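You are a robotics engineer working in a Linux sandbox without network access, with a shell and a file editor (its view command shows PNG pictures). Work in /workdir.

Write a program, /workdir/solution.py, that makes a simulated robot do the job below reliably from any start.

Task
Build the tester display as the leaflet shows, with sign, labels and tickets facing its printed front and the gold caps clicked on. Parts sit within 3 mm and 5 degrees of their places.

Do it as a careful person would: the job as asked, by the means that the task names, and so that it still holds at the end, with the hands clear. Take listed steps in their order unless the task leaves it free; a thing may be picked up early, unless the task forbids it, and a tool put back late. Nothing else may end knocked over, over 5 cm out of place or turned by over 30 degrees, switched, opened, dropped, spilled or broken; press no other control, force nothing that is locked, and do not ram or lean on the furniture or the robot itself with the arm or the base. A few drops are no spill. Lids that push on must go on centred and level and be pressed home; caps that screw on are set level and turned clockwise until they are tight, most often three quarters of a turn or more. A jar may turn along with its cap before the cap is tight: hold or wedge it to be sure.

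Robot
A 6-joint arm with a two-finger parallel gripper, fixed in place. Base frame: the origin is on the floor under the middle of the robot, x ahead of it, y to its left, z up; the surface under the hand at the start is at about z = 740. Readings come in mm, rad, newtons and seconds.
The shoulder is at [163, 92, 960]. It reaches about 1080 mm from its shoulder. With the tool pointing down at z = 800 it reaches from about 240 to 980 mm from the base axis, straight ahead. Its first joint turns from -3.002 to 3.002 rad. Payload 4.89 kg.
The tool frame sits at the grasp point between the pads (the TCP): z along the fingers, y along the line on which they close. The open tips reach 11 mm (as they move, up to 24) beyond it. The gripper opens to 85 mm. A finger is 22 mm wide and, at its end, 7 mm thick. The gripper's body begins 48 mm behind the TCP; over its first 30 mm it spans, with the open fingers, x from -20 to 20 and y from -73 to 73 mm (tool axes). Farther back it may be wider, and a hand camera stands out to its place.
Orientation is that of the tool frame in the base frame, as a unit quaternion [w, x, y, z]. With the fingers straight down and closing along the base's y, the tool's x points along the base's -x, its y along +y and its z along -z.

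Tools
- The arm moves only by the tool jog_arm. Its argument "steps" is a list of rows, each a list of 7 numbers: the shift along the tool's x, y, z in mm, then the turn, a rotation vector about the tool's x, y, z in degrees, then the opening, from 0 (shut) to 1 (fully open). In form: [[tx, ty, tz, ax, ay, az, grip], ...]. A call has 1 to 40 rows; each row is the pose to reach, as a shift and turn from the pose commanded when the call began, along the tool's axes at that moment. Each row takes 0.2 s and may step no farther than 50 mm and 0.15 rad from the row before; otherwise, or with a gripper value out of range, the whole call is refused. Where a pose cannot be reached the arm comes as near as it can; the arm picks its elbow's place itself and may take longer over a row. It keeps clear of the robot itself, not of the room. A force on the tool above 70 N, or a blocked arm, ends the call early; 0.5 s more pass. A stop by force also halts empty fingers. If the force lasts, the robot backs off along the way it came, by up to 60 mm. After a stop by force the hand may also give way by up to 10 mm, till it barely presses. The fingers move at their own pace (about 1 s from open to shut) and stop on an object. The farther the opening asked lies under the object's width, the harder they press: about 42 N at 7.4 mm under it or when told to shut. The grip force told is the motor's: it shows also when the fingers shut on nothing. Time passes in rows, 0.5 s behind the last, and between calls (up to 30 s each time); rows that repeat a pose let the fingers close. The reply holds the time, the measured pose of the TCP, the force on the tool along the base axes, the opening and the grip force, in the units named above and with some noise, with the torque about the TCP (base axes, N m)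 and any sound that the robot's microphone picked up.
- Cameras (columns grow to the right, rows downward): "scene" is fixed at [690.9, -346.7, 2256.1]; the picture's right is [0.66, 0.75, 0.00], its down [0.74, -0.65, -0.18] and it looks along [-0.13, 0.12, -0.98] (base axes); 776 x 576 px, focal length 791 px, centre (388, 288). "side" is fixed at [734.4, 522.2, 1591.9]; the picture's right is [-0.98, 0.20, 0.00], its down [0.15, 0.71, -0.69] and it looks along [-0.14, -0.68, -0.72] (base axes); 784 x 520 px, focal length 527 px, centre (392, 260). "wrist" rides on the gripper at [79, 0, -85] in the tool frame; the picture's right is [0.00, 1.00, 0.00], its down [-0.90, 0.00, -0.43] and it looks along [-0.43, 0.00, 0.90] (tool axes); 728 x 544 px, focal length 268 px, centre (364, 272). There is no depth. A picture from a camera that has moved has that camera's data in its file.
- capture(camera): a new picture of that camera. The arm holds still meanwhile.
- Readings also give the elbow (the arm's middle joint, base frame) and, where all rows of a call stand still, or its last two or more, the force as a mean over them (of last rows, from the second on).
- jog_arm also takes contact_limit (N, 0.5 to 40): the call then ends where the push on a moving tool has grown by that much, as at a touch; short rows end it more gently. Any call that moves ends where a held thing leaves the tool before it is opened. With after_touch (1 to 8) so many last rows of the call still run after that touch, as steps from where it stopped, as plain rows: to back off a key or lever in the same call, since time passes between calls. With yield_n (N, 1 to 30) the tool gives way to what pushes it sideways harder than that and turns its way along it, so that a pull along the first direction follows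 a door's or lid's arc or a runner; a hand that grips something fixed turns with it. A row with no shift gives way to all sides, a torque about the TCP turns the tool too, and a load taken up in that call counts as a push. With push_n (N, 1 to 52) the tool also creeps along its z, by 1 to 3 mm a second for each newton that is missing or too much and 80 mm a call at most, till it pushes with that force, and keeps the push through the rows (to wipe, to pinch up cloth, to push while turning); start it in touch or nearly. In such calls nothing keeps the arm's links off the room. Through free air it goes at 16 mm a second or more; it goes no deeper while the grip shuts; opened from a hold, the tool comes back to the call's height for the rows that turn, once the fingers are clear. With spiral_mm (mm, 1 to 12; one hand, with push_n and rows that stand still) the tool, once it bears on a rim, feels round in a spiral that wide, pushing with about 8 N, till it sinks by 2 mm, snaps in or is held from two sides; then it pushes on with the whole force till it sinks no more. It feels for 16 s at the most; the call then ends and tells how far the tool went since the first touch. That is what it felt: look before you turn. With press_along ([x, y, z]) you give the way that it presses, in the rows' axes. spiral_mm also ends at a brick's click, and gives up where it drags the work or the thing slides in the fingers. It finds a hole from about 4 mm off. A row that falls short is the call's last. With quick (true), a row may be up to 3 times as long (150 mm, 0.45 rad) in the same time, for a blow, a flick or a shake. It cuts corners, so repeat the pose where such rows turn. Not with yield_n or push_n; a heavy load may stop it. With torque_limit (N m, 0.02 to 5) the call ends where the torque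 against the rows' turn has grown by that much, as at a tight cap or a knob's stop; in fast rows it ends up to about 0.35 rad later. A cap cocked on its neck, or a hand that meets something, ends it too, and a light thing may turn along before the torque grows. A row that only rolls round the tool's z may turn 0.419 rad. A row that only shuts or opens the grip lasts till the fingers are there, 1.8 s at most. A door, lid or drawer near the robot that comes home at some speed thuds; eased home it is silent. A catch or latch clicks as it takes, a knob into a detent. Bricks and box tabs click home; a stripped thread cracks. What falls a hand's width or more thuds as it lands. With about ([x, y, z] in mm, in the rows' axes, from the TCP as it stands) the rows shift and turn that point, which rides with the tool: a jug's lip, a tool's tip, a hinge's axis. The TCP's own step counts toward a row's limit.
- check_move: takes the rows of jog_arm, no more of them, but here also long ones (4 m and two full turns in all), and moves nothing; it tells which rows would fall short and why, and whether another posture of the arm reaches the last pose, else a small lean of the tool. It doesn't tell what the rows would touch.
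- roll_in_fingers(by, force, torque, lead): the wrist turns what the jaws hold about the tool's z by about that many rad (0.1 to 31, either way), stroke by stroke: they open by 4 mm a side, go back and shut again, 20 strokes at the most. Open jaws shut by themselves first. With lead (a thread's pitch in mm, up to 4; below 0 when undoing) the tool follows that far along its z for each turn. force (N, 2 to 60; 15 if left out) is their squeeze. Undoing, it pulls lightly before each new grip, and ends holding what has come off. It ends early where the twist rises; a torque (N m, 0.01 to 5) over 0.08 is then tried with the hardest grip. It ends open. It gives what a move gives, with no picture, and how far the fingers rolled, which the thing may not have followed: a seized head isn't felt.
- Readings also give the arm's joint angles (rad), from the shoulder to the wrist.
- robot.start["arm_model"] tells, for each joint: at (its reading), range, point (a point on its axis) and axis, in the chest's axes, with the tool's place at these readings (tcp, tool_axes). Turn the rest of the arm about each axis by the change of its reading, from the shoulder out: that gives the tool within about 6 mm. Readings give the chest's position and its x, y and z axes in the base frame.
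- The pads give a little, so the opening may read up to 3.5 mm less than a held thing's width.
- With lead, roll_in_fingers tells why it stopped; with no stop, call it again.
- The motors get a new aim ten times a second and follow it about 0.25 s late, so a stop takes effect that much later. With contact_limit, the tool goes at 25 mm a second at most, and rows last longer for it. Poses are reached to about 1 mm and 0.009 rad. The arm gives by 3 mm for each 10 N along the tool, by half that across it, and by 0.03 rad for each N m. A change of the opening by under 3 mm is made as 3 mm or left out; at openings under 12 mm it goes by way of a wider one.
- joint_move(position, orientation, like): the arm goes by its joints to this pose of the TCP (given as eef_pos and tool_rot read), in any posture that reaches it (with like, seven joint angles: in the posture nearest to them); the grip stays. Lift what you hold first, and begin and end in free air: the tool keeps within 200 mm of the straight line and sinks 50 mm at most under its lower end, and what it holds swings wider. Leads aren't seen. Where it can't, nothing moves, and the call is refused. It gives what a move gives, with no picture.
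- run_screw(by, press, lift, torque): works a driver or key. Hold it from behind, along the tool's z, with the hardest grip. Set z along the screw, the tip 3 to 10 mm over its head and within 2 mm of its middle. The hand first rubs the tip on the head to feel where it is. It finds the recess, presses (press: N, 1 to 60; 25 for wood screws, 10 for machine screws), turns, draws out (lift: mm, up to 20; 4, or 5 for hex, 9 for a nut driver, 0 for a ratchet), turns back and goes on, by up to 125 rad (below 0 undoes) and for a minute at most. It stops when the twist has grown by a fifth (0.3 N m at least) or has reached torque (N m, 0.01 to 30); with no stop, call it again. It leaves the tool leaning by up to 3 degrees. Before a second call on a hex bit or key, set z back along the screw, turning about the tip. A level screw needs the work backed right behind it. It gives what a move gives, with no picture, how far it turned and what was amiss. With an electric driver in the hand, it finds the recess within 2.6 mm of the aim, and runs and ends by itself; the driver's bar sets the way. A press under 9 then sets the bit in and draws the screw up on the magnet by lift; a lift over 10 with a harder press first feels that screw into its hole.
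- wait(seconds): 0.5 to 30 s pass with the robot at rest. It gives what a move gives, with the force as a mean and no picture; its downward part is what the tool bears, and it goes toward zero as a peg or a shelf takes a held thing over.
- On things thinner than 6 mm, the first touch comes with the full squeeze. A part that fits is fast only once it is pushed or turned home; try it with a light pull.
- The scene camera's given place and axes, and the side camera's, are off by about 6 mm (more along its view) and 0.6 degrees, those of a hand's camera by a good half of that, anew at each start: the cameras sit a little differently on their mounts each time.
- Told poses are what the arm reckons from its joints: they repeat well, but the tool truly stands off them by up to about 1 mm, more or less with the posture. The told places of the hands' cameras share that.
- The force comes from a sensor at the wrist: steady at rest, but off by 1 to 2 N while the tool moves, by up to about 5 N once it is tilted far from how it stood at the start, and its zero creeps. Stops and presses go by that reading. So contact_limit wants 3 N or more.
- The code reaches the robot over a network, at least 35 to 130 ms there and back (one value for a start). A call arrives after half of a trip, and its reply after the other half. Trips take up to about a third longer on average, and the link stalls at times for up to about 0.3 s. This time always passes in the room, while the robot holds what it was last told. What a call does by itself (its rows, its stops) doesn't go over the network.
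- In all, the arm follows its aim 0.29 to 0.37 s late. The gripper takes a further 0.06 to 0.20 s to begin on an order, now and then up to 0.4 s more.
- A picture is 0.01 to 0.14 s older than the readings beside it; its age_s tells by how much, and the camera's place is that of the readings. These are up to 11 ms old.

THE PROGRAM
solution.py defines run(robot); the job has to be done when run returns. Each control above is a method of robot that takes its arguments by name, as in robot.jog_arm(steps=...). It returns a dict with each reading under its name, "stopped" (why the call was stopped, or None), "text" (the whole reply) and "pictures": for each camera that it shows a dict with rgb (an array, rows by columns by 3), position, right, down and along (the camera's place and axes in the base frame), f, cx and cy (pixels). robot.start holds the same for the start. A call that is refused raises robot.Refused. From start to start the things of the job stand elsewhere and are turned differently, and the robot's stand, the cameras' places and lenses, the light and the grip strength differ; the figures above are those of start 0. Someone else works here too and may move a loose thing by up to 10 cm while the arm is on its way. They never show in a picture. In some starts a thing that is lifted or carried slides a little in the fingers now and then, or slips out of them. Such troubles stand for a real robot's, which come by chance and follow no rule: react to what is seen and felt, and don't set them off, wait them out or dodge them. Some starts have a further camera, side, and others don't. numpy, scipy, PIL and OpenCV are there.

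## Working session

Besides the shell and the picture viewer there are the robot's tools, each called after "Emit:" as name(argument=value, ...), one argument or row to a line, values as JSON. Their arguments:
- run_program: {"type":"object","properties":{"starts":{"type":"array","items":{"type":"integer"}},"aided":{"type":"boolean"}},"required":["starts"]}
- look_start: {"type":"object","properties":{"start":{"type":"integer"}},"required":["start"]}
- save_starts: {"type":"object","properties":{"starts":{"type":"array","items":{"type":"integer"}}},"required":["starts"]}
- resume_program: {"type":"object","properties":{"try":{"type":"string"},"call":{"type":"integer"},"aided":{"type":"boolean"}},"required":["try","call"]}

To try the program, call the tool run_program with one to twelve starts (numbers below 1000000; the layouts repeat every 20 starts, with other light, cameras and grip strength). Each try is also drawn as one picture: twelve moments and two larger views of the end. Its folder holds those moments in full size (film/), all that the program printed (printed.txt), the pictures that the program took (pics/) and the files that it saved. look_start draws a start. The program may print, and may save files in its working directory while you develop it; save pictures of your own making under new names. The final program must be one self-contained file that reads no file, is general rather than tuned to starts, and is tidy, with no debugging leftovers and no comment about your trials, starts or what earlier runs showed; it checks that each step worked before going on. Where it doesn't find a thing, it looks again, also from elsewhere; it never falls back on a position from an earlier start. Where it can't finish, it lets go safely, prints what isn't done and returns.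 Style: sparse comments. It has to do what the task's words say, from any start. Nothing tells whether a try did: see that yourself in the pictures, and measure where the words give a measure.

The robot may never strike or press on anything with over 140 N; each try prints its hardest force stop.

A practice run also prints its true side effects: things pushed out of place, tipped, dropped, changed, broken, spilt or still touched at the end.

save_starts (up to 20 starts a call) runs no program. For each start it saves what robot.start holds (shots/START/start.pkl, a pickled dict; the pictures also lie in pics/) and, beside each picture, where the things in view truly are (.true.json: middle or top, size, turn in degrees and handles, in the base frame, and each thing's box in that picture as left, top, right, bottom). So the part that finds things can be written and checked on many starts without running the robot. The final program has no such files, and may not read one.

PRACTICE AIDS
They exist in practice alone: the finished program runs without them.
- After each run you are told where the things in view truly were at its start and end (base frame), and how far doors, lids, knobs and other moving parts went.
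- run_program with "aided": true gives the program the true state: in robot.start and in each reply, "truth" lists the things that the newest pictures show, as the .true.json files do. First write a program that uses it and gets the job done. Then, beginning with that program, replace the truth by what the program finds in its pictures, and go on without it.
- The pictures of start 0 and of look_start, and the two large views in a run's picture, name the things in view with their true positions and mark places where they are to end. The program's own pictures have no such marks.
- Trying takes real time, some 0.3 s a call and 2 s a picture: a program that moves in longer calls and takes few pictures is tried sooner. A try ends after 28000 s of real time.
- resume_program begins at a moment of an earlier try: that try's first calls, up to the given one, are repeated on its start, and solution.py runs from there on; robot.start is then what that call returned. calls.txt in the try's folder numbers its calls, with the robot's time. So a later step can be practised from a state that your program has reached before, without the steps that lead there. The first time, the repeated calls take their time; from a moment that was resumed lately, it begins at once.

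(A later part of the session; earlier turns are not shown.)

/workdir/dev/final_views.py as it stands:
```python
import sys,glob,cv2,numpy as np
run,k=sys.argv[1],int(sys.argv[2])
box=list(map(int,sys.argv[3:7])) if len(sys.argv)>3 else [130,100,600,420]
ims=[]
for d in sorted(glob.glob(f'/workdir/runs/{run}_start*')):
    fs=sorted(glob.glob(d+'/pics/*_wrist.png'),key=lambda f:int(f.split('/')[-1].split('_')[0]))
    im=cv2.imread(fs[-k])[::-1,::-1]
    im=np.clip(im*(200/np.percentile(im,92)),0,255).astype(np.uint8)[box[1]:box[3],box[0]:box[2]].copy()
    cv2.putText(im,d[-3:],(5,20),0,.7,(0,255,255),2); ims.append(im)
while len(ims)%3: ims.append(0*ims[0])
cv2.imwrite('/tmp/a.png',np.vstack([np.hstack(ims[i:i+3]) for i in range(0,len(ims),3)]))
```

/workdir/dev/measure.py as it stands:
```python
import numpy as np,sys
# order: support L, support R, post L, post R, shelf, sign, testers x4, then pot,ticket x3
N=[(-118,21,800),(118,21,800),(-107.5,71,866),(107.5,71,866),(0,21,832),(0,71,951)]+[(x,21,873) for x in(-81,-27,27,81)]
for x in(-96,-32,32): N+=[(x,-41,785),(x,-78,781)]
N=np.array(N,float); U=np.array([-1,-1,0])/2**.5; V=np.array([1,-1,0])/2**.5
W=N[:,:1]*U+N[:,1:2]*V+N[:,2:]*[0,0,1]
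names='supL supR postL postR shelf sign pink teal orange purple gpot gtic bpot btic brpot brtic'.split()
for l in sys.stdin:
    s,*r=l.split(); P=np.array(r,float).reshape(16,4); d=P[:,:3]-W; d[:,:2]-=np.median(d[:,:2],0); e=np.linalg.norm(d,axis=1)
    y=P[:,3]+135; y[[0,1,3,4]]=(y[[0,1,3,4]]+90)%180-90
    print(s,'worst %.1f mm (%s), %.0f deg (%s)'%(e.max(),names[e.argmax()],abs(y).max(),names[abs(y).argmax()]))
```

View /tmp/a.png

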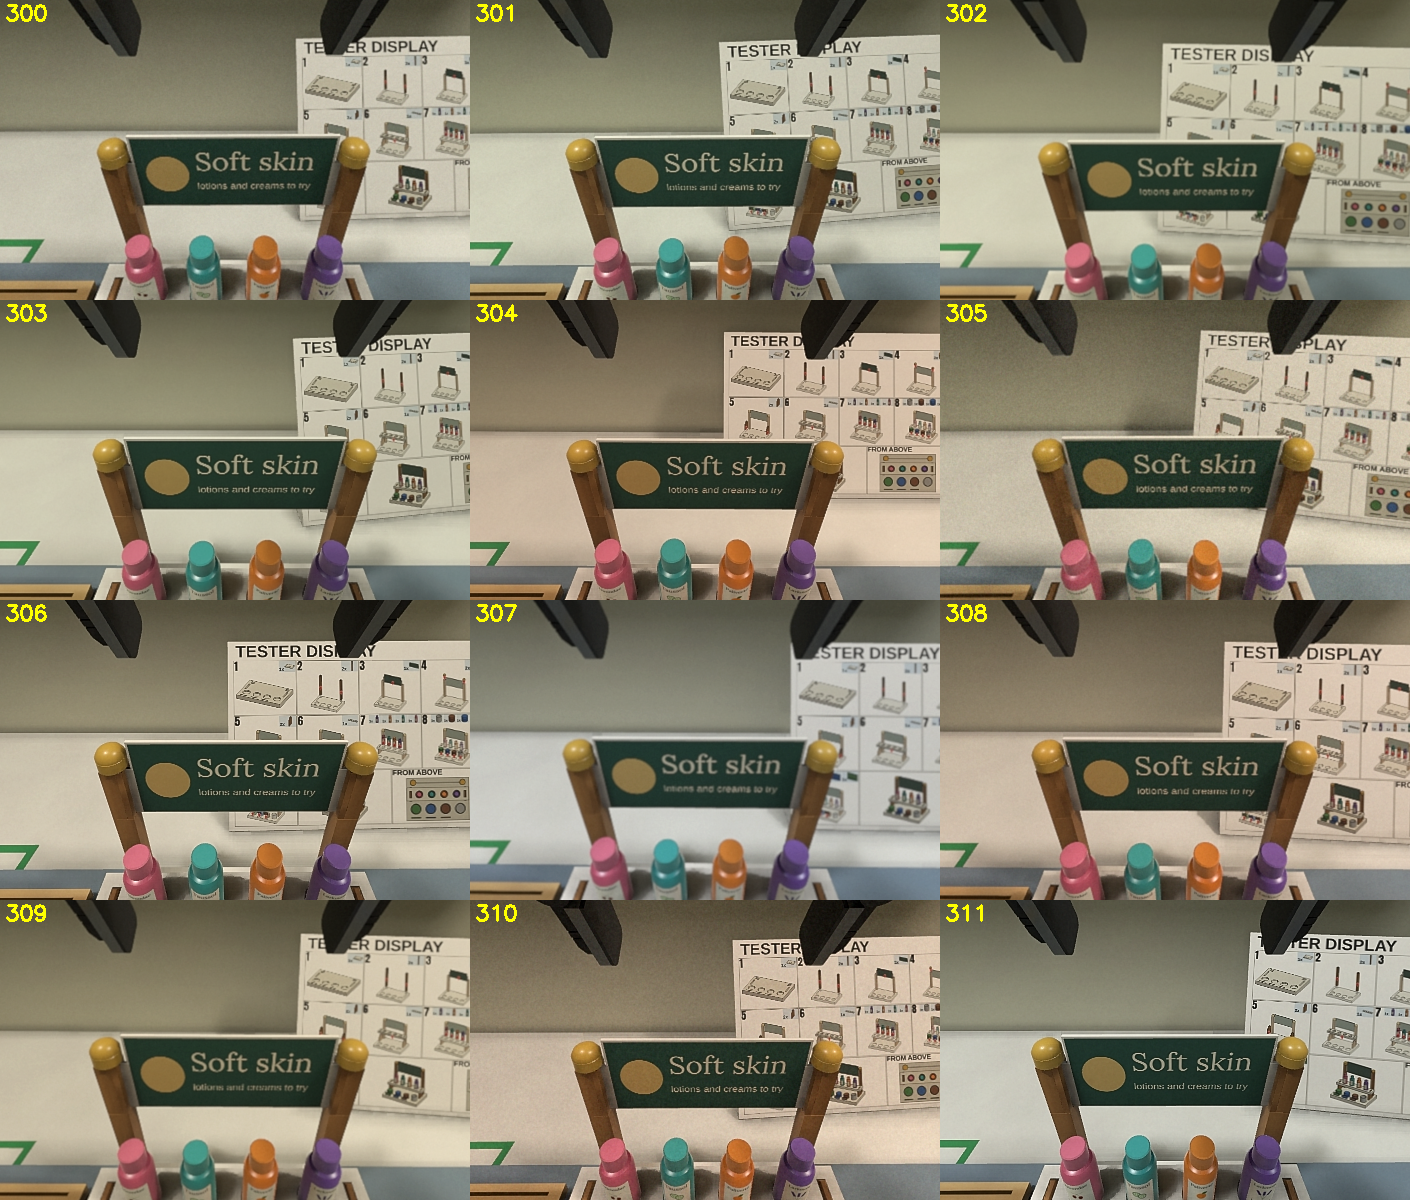

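```bash
cd /workdir; python3 dev/final_views.py 058 3 130 170 600 470; python3 dev/measure.py <<'E'
300 716 -178 800 -135 549 -345 800 -135 743 -221 866 -136 592 -373 866 45 632 -261 832 -135 668 -297 951 -135 690 -205 873 -135 652 -243 873 -135 613 -280 873 -135 575 -319 873 -136 655 -149 785 -136 630 -124 781 -134 611 -195 785 -134 585 -169 781 -134 565 -239 785 -134 540 -214 781 -134
301 751 -214 800 -135 584 -381 800 -135 779 -256 866 -135 627 -409 866 45 668 -298 832 -135 703 -332 951 -135 725 -240 873 -134 686 -277 873 -136 649 -317 873 -134 610 -355 873 -135 692 -185 785 -135 666 -159 781 -134 647 -230 785 -135 620 -205 781 -134 601 -276 785 -135 575 -249 781 -134
302 716 -249 800 -135 549 -415 800 -135 744 -292 866 -135 591 -444 866 45 632 -332 832 45 668 -367 951 -135 690 -274 873 -135 651 -312 873 -136 613 -350 873 -136 575 -390 873 -136 656 -220 785 -135 630 -194 781 -134 611 -266 785 -135 585 -239 781 -134 566 -311 785 -135 540 -285 781 -134
303 716 -249 800 -135 549 -416 800 -135 743 -292 866 -135 591 -444 866 45 632 -333 832 -135 667 -368 951 -135 690 -276 873 -134 651 -314 873 -136 613 -353 873 -134 575 -391 873 -136 656 -220 785 -136 630 -195 781 -134 611 -265 785 -135 584 -240 781 -134 565 -311 785 -135 540 -285 781 -134
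304 822 -355 800 -135 655 -522 800 -135 849 -398 866 -135 697 -550 866 45 738 -439 832 -135 773 -473 951 -135 796 -382 873 -135 758 -421 873 -136 719 -459 873 -135 681 -497 873 -135 762 -327 785 -136 736 -301 781 -134 717 -371 785 -136 691 -346 781 -134 672 -417 785 -135 646 -391 781 -134
305 751 -355 800 -135 584 -522 800 -135 779 -398 866 -135 627 -550 866 45 668 -439 832 -135 703 -474 951 -135 725 -382 873 -134 687 -421 873 -135 649 -457 873 -135 610 -496 873 -135 691 -327 785 -135 665 -301 781 -134 646 -372 785 -135 620 -346 781 -134 601 -418 785 -135 574 -391 781 -134
306 893 -213 800 -135 726 -380 800 -135 921 -256 866 -135 769 -408 866 45 809 -297 832 -135 844 -332 951 -135 867 -240 873 -135 829 -279 873 -135 791 -317 873 -134 752 -355 873 -135 833 -185 785 -136 806 -159 781 -134 788 -230 785 -135 761 -205 781 -134 743 -276 785 -134 717 -249 781 -134
307 751 -213 800 -135 584 -380 800 -135 779 -256 866 -135 626 -408 866 44 667 -297 832 -135 703 -332 951 -135 725 -240 873 -134 687 -277 873 -137 649 -316 873 -136 610 -354 873 -136 691 -185 785 -135 665 -159 781 -134 646 -231 785 -134 620 -204 781 -134 601 -276 785 -135 574 -250 781 -134
308 893 -213 800 -135 725 -381 800 -135 920 -257 866 -135 768 -408 866 45 809 -297 832 -135 844 -333 951 -135 866 -240 873 -135 828 -278 873 -135 791 -316 873 -135 753 -355 873 -135 833 -186 785 -135 806 -159 781 -134 788 -231 785 -135 762 -204 781 -134 742 -275 785 -135 716 -250 781 -134
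309 892 -214 800 -135 725 -381 800 -135 920 -256 866 -135 768 -409 866 45 808 -297 832 45 844 -333 951 -135 865 -241 873 -136 827 -277 873 -134 789 -317 873 -134 751 -355 873 -135 833 -186 785 -134 807 -159 781 -134 787 -231 785 -135 761 -205 781 -134 742 -276 785 -134 716 -250 781 -135
310 786 -249 800 -135 619 -416 800 -135 814 -292 866 -135 662 -444 866 45 703 -333 832 -135 738 -368 951 -135 761 -276 873 -136 723 -314 873 -135 684 -352 873 -134 646 -390 873 -135 726 -221 785 -135 701 -195 781 -134 681 -266 785 -134 655 -240 781 -134 637 -312 785 -135 610 -285 781 -134
311 715 -249 800 -135 549 -416 800 -135 743 -292 866 -135 591 -444 866 44 632 -333 832 45 667 -368 951 -135 690 -276 873 -135 652 -314 873 -135 614 -352 873 -134 575 -391 873 -134 656 -221 785 -135 630 -195 781 -134 611 -267 785 -135 584 -240 781 -134 566 -312 785 -135 539 -285 781 -134
E
```

```text
300 worst 1.6 mm (brpot), 1 deg (postL)
301 worst 1.4 mm (teal), 1 deg (pink)
302 worst 1.1 mm (orange), 1 deg (teal)
303 worst 1.3 mm (orange), 1 deg (pink)
304 worst 1.6 mm (teal), 1 deg (teal)
305 worst 1.5 mm (teal), 1 deg (pink)
306 worst 1.4 mm (teal), 1 deg (orange)
307 worst 1.0 mm (brtic), 2 deg (teal)
308 worst 1.6 mm (purple), 1 deg (gtic)
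309 worst 1.5 mm (teal), 1 deg (pink)
310 worst 1.3 mm (teal), 1 deg (pink)
311 worst 1.0 mm (orange), 1 deg (postR)
```

View /tmp/a.png

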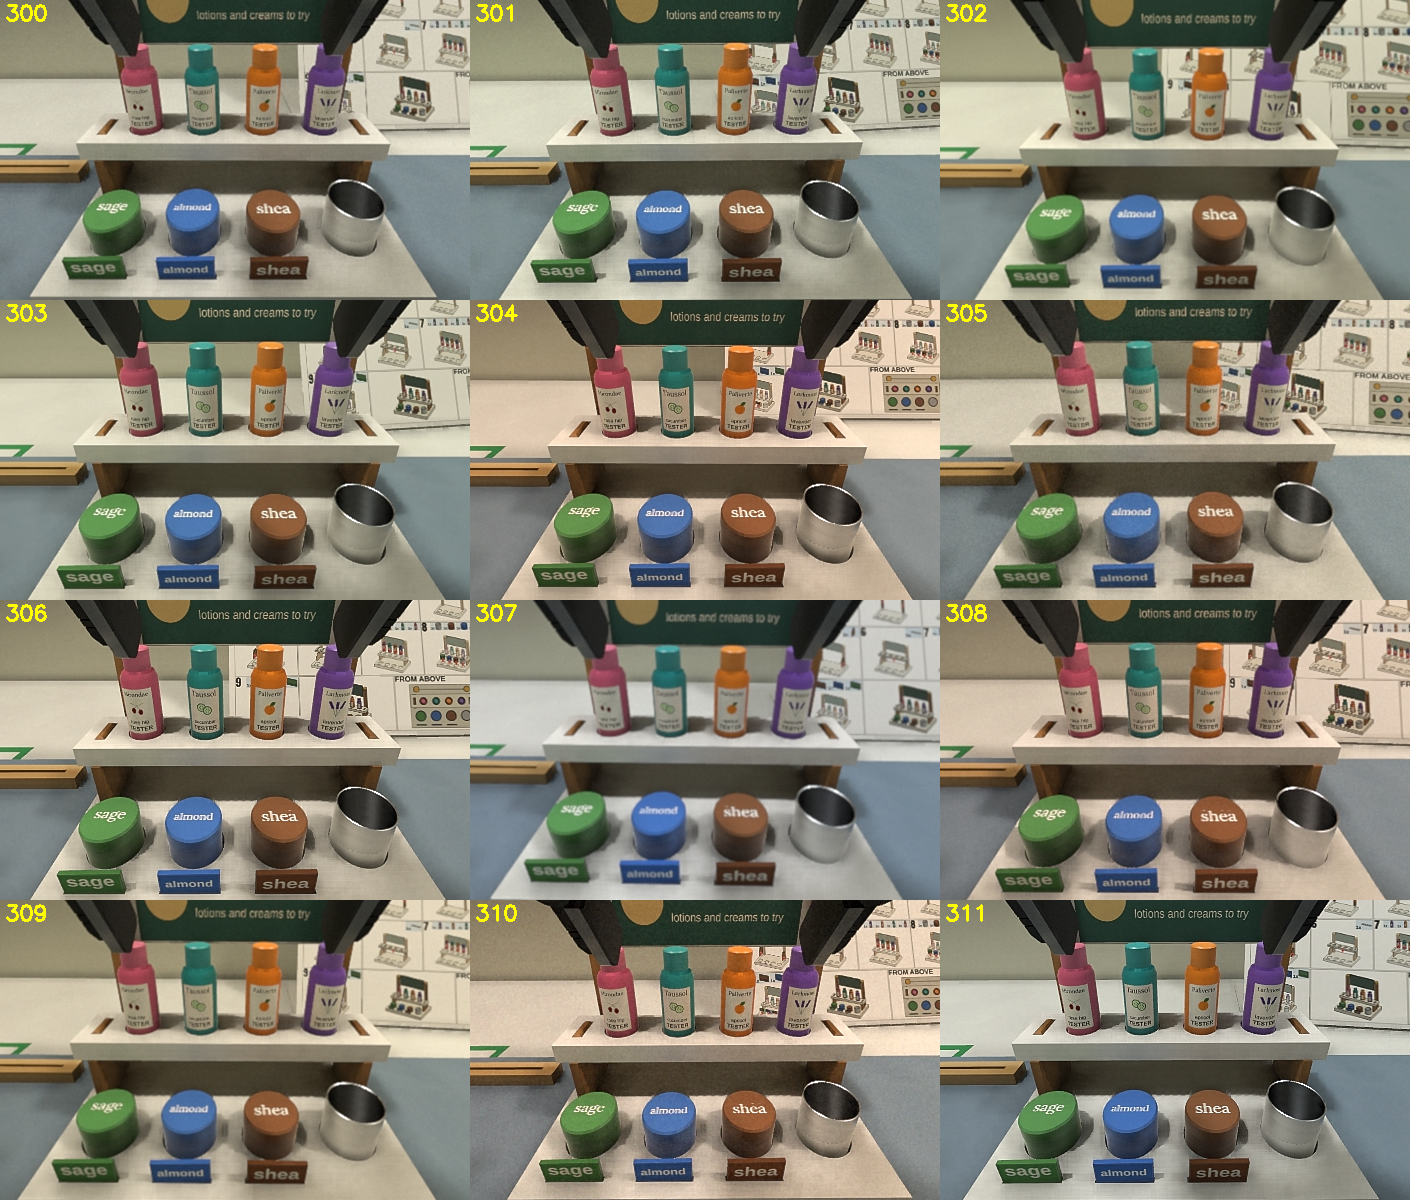

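```bash
cd /workdir; cmp solution.py dev/clean_v4.py && echo same; grep -nE "dbg|_S\[|truth|pickle|open\(|imwrite|os\.|sys\.|TODO|start [0-9]|trial|run [0-9]" solution.py | head; sed -n 1,30p solution.py; grep -n "#" solution.py | grep -v "# -----" | cut -c1-150; grep -n "print(" solution.py
```

```text
same
"""Builds the tester display from the kit on the mat, step by step as its leaflet shows.

Lengths are in mm and angles in degrees. Poses are 4 x 4 matrices. A part's frame sits in
the middle of its foot, with x to the right, y to the back and z up.
"""
import collections
import contextlib
import functools
import itertools
from dataclasses import dataclass

import cv2
import numpy as np
from scipy.ndimage import gaussian_filter1d, label, maximum_filter
from scipy.optimize import least_squares
from scipy.spatial.transform import Rotation

inv = np.linalg.inv
norm = np.linalg.norm
UP = np.array([0.0, 0.0, 1.0])


class Trouble(Exception):
    """A step went wrong; it may be worth another attempt."""


class NoWay(Trouble):
    """The hand can't get where it is to go."""


146:# Edge samples are rows of: point, tangent, the normals of the two faces that meet there.
309:    core: np.ndarray            # points well inside it, to find it by its colour
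310:    widths: dict                # tool yaw in its frame: width between the pads
311:    grips: list                 # x and height of the grip's middle, and how far the tips go beyond
312:    margins: tuple = (14, 12)   # how much wider the fingers open to take it and to leave it
313:    rack: tuple = None          # width, depth and height of its share of the rack that it comes in
314:    squeeze: float = 10         # how far under its width the fingers are sent
315:    spins: tuple = (0,)         # the turns in which it fits its place
317:    pinches: tuple = ()         # frames and widths at which to take it when it has fallen
318:    twins: tuple = ((0, 0),)    # flips and turns after which it looks much the same
319:    prints: tuple = ()          # other colours than its own, and the solids within which it has them
320:    plain: float = 0.65         # the share of its outline that a good view bears out at least
321:    search: tuple = (1, 1)      # how widely to feel for its hole, along its x and y
322:    play: tuple = (0, 0)        # how far it can lean in its hole, about its x and y
405:# Hue, its tolerance, and the range of saturation.
423:    pose: np.ndarray = None     # None while it isn't known where it is
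424:    home: np.ndarray = None     # where it stood in its rack
426:    misses: tuple = ()          # tool poses in which the fingers failed to get it
427:    nudged: tuple = ()          # points at which pushes at it began
1048:# The elbow's stretch (1 is straight), the first and the last joint's angles, and balls round the wrist.
1227:WHITE = 180.0  # the level to which white is brought in the hand camera's pictures
1673:PAD_SPOTS = ((11, 11), (7, 7), (4.5, 8), (3, 3), (1.7, 11), (1.35, 1.35))  # from a pad's end and lower side
1680:    tool: np.ndarray            # the tool in the part's frame
1684:    entry: np.ndarray = None    # the tool as its fingers begin to shut
1695:    spin: float = None  # for a part's own place: how it is turned there
2409:                print(f"The {part.name} {part.flaw}.")
2413:                print(f"At the {part.name}: {str(trouble)[:70]}.")
2458:        print("Not done: " + "; ".join(wanting) + "." if wanting else "The display is built.")
2466:        print(f"Stopped: {trouble}.")
```

Emit:
run_program(
  starts=[312,313,314,315,316,317,318,319,320,321,322,323],
  aided=false,
)

```text
start 312: the program ran to its end; ended at 936 s after 566 calls; force stops 0; side effects: none; picture: runs/059_start312/film.png
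truly, at the start (base frame, mm): shelf support middle [786.0, 1.0, 796.0], turned -135.0 degrees; grooved post middle [853.0, -66.0, 862.0], turned -135.0 degrees; shelf support middle [744.0, -41.0, 796.0], turned -135.0 degrees; grooved post middle [811.0, -108.0, 862.0], turned -135.0 degrees; display shelf middle [481.0, -300.0, 758.0], turned -147.0 degrees; header sign middle [873.0, -220.0, 797.0], turned -135.0 degrees; pink tester middle [418.0, -663.0, 793.0], turned -127.0 degrees; teal tester middle [510.0, -571.0, 793.0], turned -147.0 degrees; orange tester middle [372.0, -709.0, 793.0], turned -120.0 degrees; purple tester middle [464.0, -617.0, 793.0], turned -141.0 degrees; green cream pot middle [348.0, -653.0, 767.0], turned -148.0 degrees; green name ticket middle [266.0, -469.0, 767.0], turned -135.0 degrees; blue cream pot middle [365.0, -448.0, 767.0], turned 127.0 degrees; blue name ticket middle [213.0, -522.0, 767.0], turned -135.0 degrees; brown cream pot middle [312.0, -499.0, 767.0], turned -45.0 degrees; brown name ticket middle [320.0, -416.0, 767.0], turned -135.0 degrees
truly, at the end (base frame, mm): shelf support middle [716.0, -319.0, 800.0], turned -135.0 degrees; grooved post middle [592.0, -515.0, 866.0], turned 45.0 degrees; shelf support middle [549.0, -486.0, 800.0], turned -135.0 degrees; grooved post middle [743.0, -362.0, 866.0], turned -135.0 degrees; display shelf middle [632.0, -403.0, 832.0], turned -135.0 degrees; header sign middle [668.0, -439.0, 951.0], turned -135.0 degrees; pink tester middle [689.0, -346.0, 873.0], turned -134.0 degrees; teal tester middle [652.0, -384.0, 873.0], turned -135.0 degrees; orange tester middle [612.0, -422.0, 873.0], turned -136.0 degrees; purple tester middle [575.0, -461.0,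 873.0], turned -136.0 degrees; green cream pot middle [656.0, -292.0, 785.0], turned -136.0 degrees; green name ticket middle [630.0, -265.0, 781.0], turned -134.0 degrees; blue cream pot middle [612.0, -337.0, 785.0], turned -134.0 degrees; blue name ticket middle [585.0, -310.0, 781.0], turned -134.0 degrees; brown cream pot middle [566.0, -381.0, 785.0], turned -136.0 degrees; brown name ticket middle [540.0, -356.0, 781.0], turned -134.0 degrees
At the left post: the right support isn't where it was.
The left cap hasn't clicked.
At the right support: a move stopped (stopped in row 6: the held thing left the tool; the co.
At the right support: a move stopped (stopped in row 1: the held thing left the tool; the co.
At the blue pot: the green ticket isn't where it was.
The display is built.

start 313: the program ran to its end; ended at 993 s after 565 calls; force stops 0; side effects: none; picture: runs/059_start313/film.png
truly, at the start (base frame, mm): shelf support middle [786.0, 72.0, 796.0], turned -135.0 degrees; grooved post middle [853.0, 5.0, 862.0], turned -135.0 degrees; shelf support middle [744.0, 30.0, 796.0], turned -135.0 degrees; grooved post middle [811.0, -37.0, 862.0], turned -135.0 degrees; display shelf middle [513.0, -168.0, 758.0], turned -156.0 degrees; header sign middle [873.0, -149.0, 797.0], turned -135.0 degrees; pink tester middle [414.0, -604.0, 793.0], turned 82.0 degrees; teal tester middle [511.0, -501.0, 793.0], turned -147.0 degrees; orange tester middle [373.0, -639.0, 793.0], turned -120.0 degrees; purple tester middle [465.0, -547.0, 793.0], turned -141.0 degrees; green cream pot middle [354.0, -401.0, 767.0], turned 142.0 degrees; green name ticket middle [267.0, -398.0, 767.0], turned -135.0 degrees; blue cream pot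 middle [464.0, -651.0, 762.0], turned 15.0 degrees; blue name ticket middle [214.0, -451.0, 767.0], turned -135.0 degrees; brown cream pot middle [311.0, -474.0, 767.0], turned -129.0 degrees; brown name ticket middle [320.0, -345.0, 767.0], turned -135.0 degrees
truly, at the end (base frame, mm): shelf support middle [716.0, -249.0, 800.0], turned -135.0 degrees; grooved post middle [744.0, -292.0, 866.0], turned -135.0 degrees; shelf support middle [549.0, -416.0, 800.0], turned -135.0 degrees; grooved post middle [591.0, -444.0, 866.0], turned 45.0 degrees; display shelf middle [633.0, -333.0, 832.0], turned -135.0 degrees; header sign middle [667.0, -367.0, 951.0], turned -135.0 degrees; pink tester middle [691.0, -276.0, 873.0], turned -135.0 degrees; teal tester middle [652.0, -314.0, 873.0], turned -135.0 degrees; orange tester middle [614.0, -352.0, 873.0], turned -134.0 degrees; purple tester middle [576.0, -391.0, 873.0], turned -136.0 degrees; green cream pot middle [657.0, -221.0, 785.0], turned -136.0 degrees; green name ticket middle [630.0, -195.0, 781.0], turned -134.0 degrees; blue cream pot middle [611.0, -266.0, 785.0], turned -135.0 degrees; blue name ticket middle [585.0, -239.0, 781.0], turned -134.0 degrees; brown cream pot middle [566.0, -311.0, 785.0], turned -136.0 degrees; brown name ticket middle [539.0, -285.0, 781.0], turned -134.0 degrees
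At the blue pot: the blue pot isn't where it was.
The display is built.

start 314: the program ran to its end; ended at 831 s after 468 calls; force stops 0; side effects: none; picture: runs/059_start314/film.png
truly, at the start (base frame, mm): shelf support middle [892.0, 107.0, 796.0], turned -135.0 degrees; grooved post middle [960.0, 40.0, 862.0], turned -135.0 degrees; shelf support middle [850.0, 65.0, 796.0], turned -135.0 degrees; grooved post middle [917.0, -2.0, 862.0], turned -135.0 degrees; display shelf middle [602.0, -161.0, 758.0], turned -133.0 degrees; header sign middle [979.0, -113.0, 797.0], turned -135.0 degrees; pink tester middle [508.0, -561.0, 793.0], turned 125.0 degrees; teal tester middle [617.0, -465.0, 793.0], turned -147.0 degrees; orange tester middle [479.0, -603.0, 793.0], turned -120.0 degrees; purple tester middle [571.0, -511.0, 793.0], turned -141.0 degrees; green cream pot middle [371.0, -418.0, 767.0], turned 135.0 degrees; green name ticket middle [373.0, -363.0, 767.0], turned -135.0 degrees; blue cream pot middle [542.0, -405.0, 767.0], turned -131.0 degrees; blue name ticket middle [320.0, -416.0, 767.0], turned -135.0 degrees; brown cream pot middle [507.0, -470.0, 767.0], turned 44.0 degrees; brown name ticket middle [426.0, -310.0, 767.0], turned -135.0 degrees
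truly, at the end (base frame, mm): shelf support middle [822.0, -213.0, 800.0], turned -135.0 degrees; grooved post middle [698.0, -409.0, 866.0], turned 45.0 degrees; shelf support middle [655.0, -380.0, 800.0], turned -135.0 degrees; grooved post middle [849.0, -256.0, 866.0], turned -135.0 degrees; display shelf middle [738.0, -297.0, 832.0], turned -135.0 degrees; header sign middle [773.0, -333.0, 951.0], turned -135.0 degrees; pink tester middle [796.0, -240.0, 873.0], turned -134.0 degrees; teal tester middle [757.0, -278.0, 873.0], turned -135.0 degrees; orange tester middle [719.0, -317.0, 873.0], turned -135.0 degrees; purple tester middle [680.0, -354.0, 873.0], turned -135.0 degrees; green cream pot middle [761.0, -185.0, 785.0], turned -135.0 degrees; green name ticket middle [736.0, -159.0, 781.0], turned -134.0 degrees; blue cream pot middle [716.0, -231.0, 785.0], turned -135.0 degrees; blue name ticket middle [691.0, -205.0, 781.0], turned -134.0 degrees; brown cream pot middle [671.0, -275.0, 785.0], turned -134.0 degrees; brown name ticket middle [646.0, -250.0, 781.0], turned -134.0 degrees
At the left post: the right support isn't where it was.
The display is built.

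start 315: the program ran to its end; ended at 962 s after 523 calls; force stops 0; side effects: none; picture: runs/059_start315/film.png
truly, at the start (base frame, mm): shelf support middle [786.0, 72.0, 796.0], turned -135.0 degrees; grooved post middle [853.0, 5.0, 862.0], turned -135.0 degrees; shelf support middle [744.0, 30.0, 796.0], turned -135.0 degrees; grooved post middle [811.0, -38.0, 862.0], turned -135.0 degrees; display shelf middle [496.0, -197.0, 758.0], turned -134.0 degrees; header sign middle [873.0, -149.0, 797.0], turned -135.0 degrees; pink tester middle [418.0, -593.0, 793.0], turned -127.0 degrees; teal tester middle [519.0, -511.0, 793.0], turned 146.0 degrees; orange tester middle [375.0, -658.0, 793.0], turned -170.0 degrees; purple tester middle [464.0, -547.0, 793.0], turned -141.0 degrees; green cream pot middle [279.0, -450.0, 767.0], turned 29.0 degrees; green name ticket middle [266.0, -398.0, 767.0], turned -135.0 degrees; blue cream pot middle [473.0, -640.0, 762.0], turned -43.0 degrees; blue name ticket middle [213.0, -451.0, 767.0], turned -135.0 degrees; brown cream pot middle [406.0, -513.0, 767.0], turned 176.0 degrees; brown name ticket middle [320.0, -345.0, 767.0], turned -135.0 degrees
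truly, at the end (base frame, mm): shelf support middle [716.0, -249.0, 800.0], turned -135.0 degrees; grooved post middle [743.0, -292.0, 866.0], turned -135.0 degrees; shelf support middle [548.0, -416.0, 800.0], turned -135.0 degrees; grooved post middle [591.0, -444.0, 866.0], turned 45.0 degrees; display shelf middle [633.0, -333.0, 832.0], turned -135.0 degrees; header sign middle [668.0, -368.0, 951.0], turned -135.0 degrees; pink tester middle [690.0, -276.0, 873.0], turned -135.0 degrees; teal tester middle [652.0, -314.0, 873.0], turned -137.0 degrees; orange tester middle [614.0, -351.0, 873.0], turned -135.0 degrees; purple tester middle [574.0, -390.0, 873.0], turned -136.0 degrees; green cream pot middle [657.0, -221.0, 785.0], turned -136.0 degrees; green name ticket middle [630.0, -194.0, 781.0], turned -134.0 degrees; blue cream pot middle [611.0, -265.0, 785.0], turned -134.0 degrees; blue name ticket middle [584.0, -240.0, 781.0], turned -134.0 degrees; brown cream pot middle [566.0, -311.0, 785.0], turned -134.0 degrees; brown name ticket middle [540.0, -285.0, 781.0], turned -134.0 degrees
At the right cap: the right cap isn't where it was.
The right cap hasn't clicked.
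The display is built.

start 316: the program ran to its end; ended at 830 s after 457 calls; force stops 0; side effects: none; picture: runs/059_start316/film.png
truly, at the start (base frame, mm): shelf support middle [822.0, 178.0, 796.0], turned -135.0 degrees; grooved post middle [889.0, 111.0, 862.0], turned -135.0 degrees; shelf support middle [779.0, 136.0, 796.0], turned -135.0 degrees; grooved post middle [846.0, 68.0, 862.0], turned -135.0 degrees; display shelf middle [532.0, -91.0, 758.0], turned -134.0 degrees; header sign middle [908.0, -43.0, 797.0], turned -135.0 degrees; pink tester middle [442.0, -480.0, 793.0], turned 21.0 degrees; teal tester middle [546.0, -395.0, 793.0], turned -147.0 degrees; orange tester middle [408.0, -533.0, 793.0], turned -120.0 degrees; purple tester middle [500.0, -441.0, 793.0], turned -141.0 degrees; green cream pot middle [362.0, -444.0, 767.0], turned -128.0 degrees; green name ticket middle [302.0, -292.0, 767.0], turned -135.0 degrees; blue cream pot middle [450.0, -589.0, 762.0], turned -132.0 degrees; blue name ticket middle [249.0, -345.0, 767.0], turned -135.0 degrees; brown cream pot middle [456.0, -367.0, 767.0], turned 64.0 degrees; brown name ticket middle [355.0, -239.0, 767.0], turned -135.0 degrees
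truly, at the end (base frame, mm): shelf support middle [751.0, -143.0, 800.0], turned -135.0 degrees; grooved post middle [779.0, -186.0, 866.0], turned -135.0 degrees; shelf support middle [584.0, -310.0, 800.0], turned -135.0 degrees; grooved post middle [627.0, -338.0, 866.0], turned 45.0 degrees; display shelf middle [668.0, -227.0, 832.0], turned -135.0 degrees; header sign middle [703.0, -262.0, 951.0], turned -135.0 degrees; pink tester middle [726.0, -170.0, 873.0], turned -133.0 degrees; teal tester middle [687.0, -208.0, 873.0], turned -136.0 degrees; orange tester middle [649.0, -246.0, 873.0], turned -135.0 degrees; purple tester middle [611.0, -285.0, 873.0], turned -135.0 degrees; green cream pot middle [691.0, -114.0, 785.0], turned -136.0 degrees; green name ticket middle [665.0, -89.0, 781.0], turned -134.0 degrees; blue cream pot middle [647.0, -159.0, 785.0], turned -137.0 degrees; blue name ticket middle [620.0, -134.0, 781.0], turned -134.0 degrees; brown cream pot middle [602.0, -205.0, 785.0], turned -135.0 degrees; brown name ticket middle [575.0, -179.0, 781.0], turned -134.0 degrees
The display is built.

start 317: the program ran to its end; ended at 891 s after 526 calls; force stops 0; side effects: none; picture: runs/059_start317/film.png
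truly, at the start (base frame, mm): shelf support middle [822.0, 107.0, 796.0], turned -135.0 degrees; grooved post middle [889.0, 40.0, 862.0], turned -135.0 degrees; shelf support middle [779.0, 65.0, 796.0], turned -135.0 degrees; grooved post middle [846.0, -2.0, 862.0], turned -135.0 degrees; display shelf middle [532.0, -161.0, 758.0], turned -133.0 degrees; header sign middle [908.0, -113.0, 797.0], turned -135.0 degrees; pink tester middle [463.0, -572.0, 793.0], turned -109.0 degrees; teal tester middle [546.0, -465.0, 793.0], turned -147.0 degrees; orange tester middle [408.0, -603.0, 793.0], turned -120.0 degrees; purple tester middle [500.0, -511.0, 793.0], turned -141.0 degrees; green cream pot middle [338.0, -478.0, 767.0], turned 5.0 degrees; green name ticket middle [302.0, -363.0, 767.0], turned -135.0 degrees; blue cream pot middle [464.0, -386.0, 767.0], turned -57.0 degrees; blue name ticket middle [249.0, -416.0, 767.0], turned -135.0 degrees; brown cream pot middle [429.0, -489.0, 767.0], turned -15.0 degrees; brown name ticket middle [355.0, -310.0, 767.0], turned -135.0 degrees
truly, at the end (base frame, mm): shelf support middle [751.0, -213.0, 800.0], turned -135.0 degrees; grooved post middle [627.0, -409.0, 866.0], turned 45.0 degrees; shelf support middle [584.0, -381.0, 800.0], turned -135.0 degrees; grooved post middle [779.0, -256.0, 866.0], turned -135.0 degrees; display shelf middle [668.0, -297.0, 832.0], turned -135.0 degrees; header sign middle [702.0, -333.0, 951.0], turned -135.0 degrees; pink tester middle [724.0, -239.0, 873.0], turned -135.0 degrees; teal tester middle [687.0, -278.0, 873.0], turned -134.0 degrees; orange tester middle [648.0, -315.0, 873.0], turned -134.0 degrees; purple tester middle [611.0, -355.0, 873.0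], turned -135.0 degrees; green cream pot middle [691.0, -185.0, 785.0], turned -135.0 degrees; green name ticket middle [665.0, -159.0, 781.0], turned -134.0 degrees; blue cream pot middle [646.0, -231.0, 785.0], turned -135.0 degrees; blue name ticket middle [620.0, -204.0, 781.0], turned -134.0 degrees; brown cream pot middle [601.0, -275.0, 785.0], turned -135.0 degrees; brown name ticket middle [575.0, -250.0, 781.0], turned -134.0 degrees
At the left post: the right support isn't where it was.
At the green pot: the green pot isn't where it was.
The display is built.

start 318: the program ran to its end; ended at 930 s after 521 calls; force stops 0; side effects: none; picture: runs/059_start318/film.png
truly, at the start (base frame, mm): shelf support middle [892.0, -34.0, 796.0], turned -135.0 degrees; grooved post middle [960.0, -101.0, 862.0], turned -135.0 degrees; shelf support middle [850.0, -76.0, 796.0], turned -135.0 degrees; grooved post middle [917.0, -144.0, 862.0], turned -135.0 degrees; display shelf middle [602.0, -303.0, 758.0], turned -133.0 degrees; header sign middle [979.0, -255.0, 797.0], turned -135.0 degrees; pink tester middle [525.0, -699.0, 793.0], turned -127.0 degrees; teal tester middle [617.0, -607.0, 793.0], turned -147.0 degrees; orange tester middle [479.0, -745.0, 793.0], turned -120.0 degrees; purple tester middle [571.0, -653.0, 793.0], turned -141.0 degrees; green cream pot middle [349.0, -587.0, 767.0], turned -65.0 degrees; green name ticket middle [373.0, -504.0, 767.0], turned -135.0 degrees; blue cream pot middle [565.0, -559.0, 767.0], turned -17.0 degrees; blue name ticket middle [320.0, -557.0, 767.0], turned -135.0 degrees; brown cream pot middle [457.0, -672.0, 767.0], turned -114.0 degrees; brown name ticket middle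 [426.0, -451.0, 767.0], turned -135.0 degrees
truly, at the end (base frame, mm): shelf support middle [822.0, -355.0, 800.0], turned -135.0 degrees; grooved post middle [698.0, -550.0, 866.0], turned 45.0 degrees; shelf support middle [655.0, -522.0, 800.0], turned -135.0 degrees; grooved post middle [850.0, -397.0, 866.0], turned -135.0 degrees; display shelf middle [739.0, -439.0, 832.0], turned -135.0 degrees; header sign middle [773.0, -474.0, 951.0], turned -135.0 degrees; pink tester middle [797.0, -382.0, 873.0], turned -133.0 degrees; teal tester middle [758.0, -420.0, 873.0], turned -133.0 degrees; orange tester middle [719.0, -459.0, 873.0], turned -135.0 degrees; purple tester middle [682.0, -496.0, 873.0], turned -136.0 degrees; green cream pot middle [762.0, -327.0, 785.0], turned -136.0 degrees; green name ticket middle [736.0, -301.0, 781.0], turned -134.0 degrees; blue cream pot middle [716.0, -373.0, 785.0], turned -135.0 degrees; blue name ticket middle [691.0, -346.0, 781.0], turned -134.0 degrees; brown cream pot middle [672.0, -417.0, 785.0], turned -134.0 degrees; brown name ticket middle [645.0, -391.0, 781.0], turned -134.0 degrees
At the right cap: the right cap isn't where it was.
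The display is built.

start 319: the program ran to its end; ended at 959 s after 525 calls; force stops 0; side effects: none; picture: runs/059_start319/film.png
truly, at the start (base frame, mm): shelf support middle [857.0, 143.0, 796.0], turned -135.0 degrees; grooved post middle [924.0, 75.0, 862.0], turned -135.0 degrees; shelf support middle [815.0, 100.0, 796.0], turned -135.0 degrees; grooved post middle [882.0, 33.0, 862.0], turned -135.0 degrees; display shelf middle [554.0, -168.0, 758.0], turned 44.0 degrees; header sign middle [943.0, -78.0, 797.0], turned -135.0 degrees; pink tester middle [504.0, -520.0, 793.0], turned 98.0 degrees; teal tester middle [581.0, -430.0, 793.0], turned -147.0 degrees; orange tester middle [448.0, -554.0, 793.0], turned 173.0 degrees; purple tester middle [535.0, -476.0, 793.0], turned -141.0 degrees; green cream pot middle [462.0, -428.0, 767.0], turned -142.0 degrees; green name ticket middle [337.0, -327.0, 767.0], turned -135.0 degrees; blue cream pot middle [367.0, -520.0, 767.0], turned 37.0 degrees; blue name ticket middle [284.0, -380.0, 767.0], turned -135.0 degrees; brown cream pot middle [394.0, -344.0, 767.0], turned 52.0 degrees; brown name ticket middle [390.0, -274.0, 767.0], turned -135.0 degrees
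truly, at the end (base frame, mm): shelf support middle [787.0, -179.0, 800.0], turned -135.0 degrees; grooved post middle [814.0, -221.0, 866.0], turned -135.0 degrees; shelf support middle [619.0, -345.0, 800.0], turned -135.0 degrees; grooved post middle [662.0, -373.0, 866.0], turned 45.0 degrees; display shelf middle [703.0, -262.0, 832.0], turned 45.0 degrees; header sign middle [738.0, -297.0, 951.0], turned -135.0 degrees; pink tester middle [760.0, -205.0, 873.0], turned -134.0 degrees; teal tester middle [722.0, -243.0, 873.0], turned -135.0 degrees; orange tester middle [683.0, -281.0, 873.0], turned -134.0 degrees; purple tester middle [646.0, -319.0, 873.0], turned -135.0 degrees; green cream pot middle [726.0, -151.0, 785.0], turned -135.0 degrees; green name ticket middle [701.0, -124.0, 781.0], turned -134.0 degrees; blue cream pot middle [681.0, -196.0, 785.0], turned -134.0 degrees; blue name ticket middle [655.0, -169.0, 781.0], turned -134.0 degrees; brown cream pot middle [635.0, -241.0, 785.0], turned -135.0 degrees; brown name ticket middle [610.0, -215.0, 781.0], turned -134.0 degrees
At the green pot: the green pot isn't where it was.
The display is built.

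start 320: the program ran to its end; ended at 1297 s after 662 calls; force stops 0; side effects: none; picture: runs/059_start320/film.png
truly, at the start (base frame, mm): shelf support middle [786.0, 143.0, 796.0], turned -135.0 degrees; grooved post middle [853.0, 76.0, 862.0], turned -135.0 degrees; shelf support middle [744.0, 100.0, 796.0], turned -135.0 degrees; grooved post middle [811.0, 33.0, 862.0], turned -135.0 degrees; display shelf middle [491.0, -184.0, 758.0], turned -134.0 degrees; header sign middle [873.0, -78.0, 797.0], turned -135.0 degrees; pink tester middle [419.0, -522.0, 793.0], turned -127.0 degrees; teal tester middle [511.0, -430.0, 793.0], turned -147.0 degrees; orange tester middle [373.0, -568.0, 793.0], turned -120.0 degrees; purple tester middle [465.0, -476.0, 793.0], turned -141.0 degrees; green cream pot middle [299.0, -414.0, 767.0], turned 32.0 degrees; green name ticket middle [267.0, -327.0, 767.0], turned -135.0 degrees; blue cream pot middle [444.0, -594.0, 762.0], turned 81.0 degrees; blue name ticket middle [214.0, -380.0, 767.0], turned -135.0 degrees; brown cream pot middle [359.0, -474.0, 767.0], turned 76.0 degrees; brown name ticket middle [320.0, -274.0, 767.0], turned -135.0 degrees
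truly, at the end (base frame, mm): shelf support middle [715.0, -178.0, 800.0], turned 45.0 degrees; grooved post middle [744.0, -221.0, 866.0], turned -135.0 degrees; shelf support middle [549.0, -345.0, 800.0], turned -135.0 degrees; grooved post middle [591.0, -373.0, 866.0], turned 46.0 degrees; display shelf middle [632.0, -262.0, 832.0], turned -135.0 degrees; header sign middle [667.0, -297.0, 951.0], turned -135.0 degrees; pink tester middle [690.0, -205.0, 873.0], turned -135.0 degrees; teal tester middle [652.0, -243.0, 873.0], turned -135.0 degrees; orange tester middle [613.0, -282.0, 873.0], turned -134.0 degrees; purple tester middle [576.0, -320.0, 873.0], turned -135.0 degrees; green cream pot middle [656.0, -150.0, 785.0], turned -136.0 degrees; green name ticket middle [630.0, -124.0, 781.0], turned -134.0 degrees; blue cream pot middle [611.0, -196.0, 785.0], turned -135.0 degrees; blue name ticket middle [584.0, -169.0, 781.0], turned -134.0 degrees; brown cream pot middle [565.0, -241.0, 785.0], turned -134.0 degrees; brown name ticket middle [540.0, -215.0, 781.0], turned -134.0 degrees
At the left support: a move stopped (stopped in row 14: the held thing left the tool; the c.
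At the blue pot: a move stopped (stopped in row 14: the held thing left the tool; the c.
At the blue pot: the blue pot isn't where it was.
At the steel cup: the brown ticket isn't where it was.
At the brown ticket: a move stopped (stopped in row 4: the held thing left the tool; the co.
The display is built.

start 321: the program ran to its end; ended at 902 s after 490 calls; force stops 0; side effects: none; picture: runs/059_start321/film.png
truly, at the start (base frame, mm): shelf support middle [822.0, 107.0, 796.0], turned -135.0 degrees; grooved post middle [889.0, 40.0, 862.0], turned -135.0 degrees; shelf support middle [779.0, 65.0, 796.0], turned -135.0 degrees; grooved post middle [846.0, -2.0, 862.0], turned -135.0 degrees; display shelf middle [532.0, -161.0, 758.0], turned -134.0 degrees; header sign middle [908.0, -113.0, 797.0], turned -135.0 degrees; pink tester middle [454.0, -557.0, 793.0], turned -127.0 degrees; teal tester middle [527.0, -466.0, 793.0], turned -61.0 degrees; orange tester middle [408.0, -603.0, 793.0], turned -120.0 degrees; purple tester middle [500.0, -511.0, 793.0], turned -141.0 degrees; green cream pot middle [389.0, -499.0, 767.0], turned -149.0 degrees; green name ticket middle [302.0, -363.0, 767.0], turned -135.0 degrees; blue cream pot middle [551.0, -555.0, 763.0], turned 62.0 degrees; blue name ticket middle [249.0, -416.0, 767.0], turned -135.0 degrees; brown cream pot middle [447.0, -420.0, 767.0], turned -64.0 degrees; brown name ticket middle [355.0, -310.0, 767.0], turned -135.0 degrees
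truly, at the end (base frame, mm): shelf support middle [751.0, -214.0, 800.0], turned -135.0 degrees; grooved post middle [779.0, -256.0, 866.0], turned -135.0 degrees; shelf support middle [584.0, -380.0, 800.0], turned -135.0 degrees; grooved post middle [627.0, -408.0, 866.0], turned 44.0 degrees; display shelf middle [668.0, -297.0, 832.0], turned -135.0 degrees; header sign middle [702.0, -332.0, 951.0], turned -135.0 degrees; pink tester middle [725.0, -240.0, 873.0], turned -133.0 degrees; teal tester middle [687.0, -278.0, 873.0], turned -136.0 degrees; orange tester middle [648.0, -317.0, 873.0], turned -135.0 degrees; purple tester middle [610.0, -355.0, 873.0], turned -135.0 degrees; green cream pot middle [691.0, -186.0, 785.0], turned -135.0 degrees; green name ticket middle [666.0, -159.0, 781.0], turned -134.0 degrees; blue cream pot middle [646.0, -231.0, 785.0], turned -135.0 degrees; blue name ticket middle [620.0, -205.0, 781.0], turned -134.0 degrees; brown cream pot middle [602.0, -276.0, 785.0], turned -135.0 degrees; brown name ticket middle [575.0, -250.0, 781.0], turned -134.0 degrees
The display is built.

start 322: the program ran to its end; ended at 920 s after 551 calls; force stops 0; side effects: none; picture: runs/059_start322/film.png
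truly, at the start (base frame, mm): shelf support middle [786.0, 72.0, 796.0], turned -135.0 degrees; grooved post middle [853.0, 5.0, 862.0], turned -135.0 degrees; shelf support middle [744.0, 30.0, 796.0], turned -135.0 degrees; grooved post middle [811.0, -38.0, 862.0], turned -135.0 degrees; display shelf middle [455.0, -230.0, 758.0], turned 31.0 degrees; header sign middle [873.0, -149.0, 797.0], turned -135.0 degrees; pink tester middle [428.0, -610.0, 793.0], turned -83.0 degrees; teal tester middle [519.0, -518.0, 793.0], turned -37.0 degrees; orange tester middle [373.0, -639.0, 793.0], turned -120.0 degrees; purple tester middle [464.0, -547.0, 793.0], turned -141.0 degrees; green cream pot middle [327.0, -550.0, 767.0], turned -128.0 degrees; green name ticket middle [266.0, -398.0, 767.0], turned -135.0 degrees; blue cream pot middle [436.0, -441.0, 767.0], turned -131.0 degrees; blue name ticket middle [213.0, -451.0, 767.0], turned -135.0 degrees; brown cream pot middle [284.0, -478.0, 767.0], turned 180.0 degrees; brown name ticket middle [320.0, -345.0, 767.0], turned -135.0 degrees
truly, at the end (base frame, mm): shelf support middle [715.0, -249.0, 800.0], turned -135.0 degrees; grooved post middle [743.0, -292.0, 866.0], turned -135.0 degrees; shelf support middle [549.0, -416.0, 800.0], turned -135.0 degrees; grooved post middle [591.0, -444.0, 866.0], turned 44.0 degrees; display shelf middle [632.0, -333.0, 832.0], turned 45.0 degrees; header sign middle [667.0, -368.0, 951.0], turned -135.0 degrees; pink tester middle [689.0, -276.0, 873.0], turned -135.0 degrees; teal tester middle [652.0, -315.0, 873.0], turned -135.0 degrees; orange tester middle [614.0, -353.0, 873.0], turned -134.0 degrees; purple tester middle [576.0, -392.0, 873.0],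 turned -135.0 degrees; green cream pot middle [656.0, -221.0, 785.0], turned -135.0 degrees; green name ticket middle [630.0, -195.0, 781.0], turned -134.0 degrees; blue cream pot middle [610.0, -265.0, 785.0], turned -135.0 degrees; blue name ticket middle [584.0, -240.0, 781.0], turned -134.0 degrees; brown cream pot middle [565.0, -312.0, 785.0], turned -135.0 degrees; brown name ticket middle [539.0, -285.0, 781.0], turned -134.0 degrees
At the left cap: the left cap isn't where it was.
The left cap hasn't clicked.
At the orange tester: a move stopped (stopped in row 5: the held thing left the tool; the co.
The display is built.

start 323: the program ran to its end; ended at 908 s after 503 calls; force stops 0; side effects: none; picture: runs/059_start323/film.png
truly, at the start (base frame, mm): shelf support middle [786.0, 72.0, 796.0], turned -135.0 degrees; grooved post middle [853.0, 5.0, 862.0], turned -135.0 degrees; shelf support middle [744.0, 30.0, 796.0], turned -135.0 degrees; grooved post middle [811.0, -38.0, 862.0], turned -135.0 degrees; display shelf middle [518.0, -218.0, 758.0], turned -137.0 degrees; header sign middle [873.0, -149.0, 797.0], turned -135.0 degrees; pink tester middle [418.0, -593.0, 793.0], turned -127.0 degrees; teal tester middle [522.0, -515.0, 793.0], turned 70.0 degrees; orange tester middle [373.0, -639.0, 793.0], turned -120.0 degrees; purple tester middle [464.0, -547.0, 793.0], turned -141.0 degrees; green cream pot middle [327.0, -550.0, 767.0], turned -128.0 degrees; green name ticket middle [266.0, -398.0, 767.0], turned -135.0 degrees; blue cream pot middle [370.0, -366.0, 767.0], turned 128.0 degrees; blue name ticket middle [213.0, -451.0, 767.0], turned -135.0 degrees; brown cream pot middle [408.0, -513.0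, 767.0], turned 145.0 degrees; brown name ticket middle [320.0, -345.0, 767.0], turned -135.0 degrees
truly, at the end (base frame, mm): shelf support middle [716.0, -249.0, 800.0], turned -135.0 degrees; grooved post middle [744.0, -292.0, 866.0], turned -135.0 degrees; shelf support middle [549.0, -416.0, 800.0], turned -135.0 degrees; grooved post middle [591.0, -444.0, 866.0], turned 45.0 degrees; display shelf middle [632.0, -333.0, 832.0], turned -135.0 degrees; header sign middle [667.0, -367.0, 951.0], turned -135.0 degrees; pink tester middle [690.0, -276.0, 873.0], turned -135.0 degrees; teal tester middle [652.0, -314.0, 873.0], turned -135.0 degrees; orange tester middle [614.0, -352.0, 873.0], turned -134.0 degrees; purple tester middle [576.0, -391.0, 873.0], turned -135.0 degrees; green cream pot middle [655.0, -221.0, 785.0], turned -135.0 degrees; green name ticket middle [630.0, -195.0, 781.0], turned -134.0 degrees; blue cream pot middle [611.0, -266.0, 785.0], turned -135.0 degrees; blue name ticket middle [584.0, -240.0, 781.0], turned -134.0 degrees; brown cream pot middle [566.0, -312.0, 785.0], turned -135.0 degrees; brown name ticket middle [539.0, -285.0, 781.0], turned -134.0 degrees
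At the brown pot: a move stopped (stopped in row 9: the held thing left the tool; the co.
The display is built.
```

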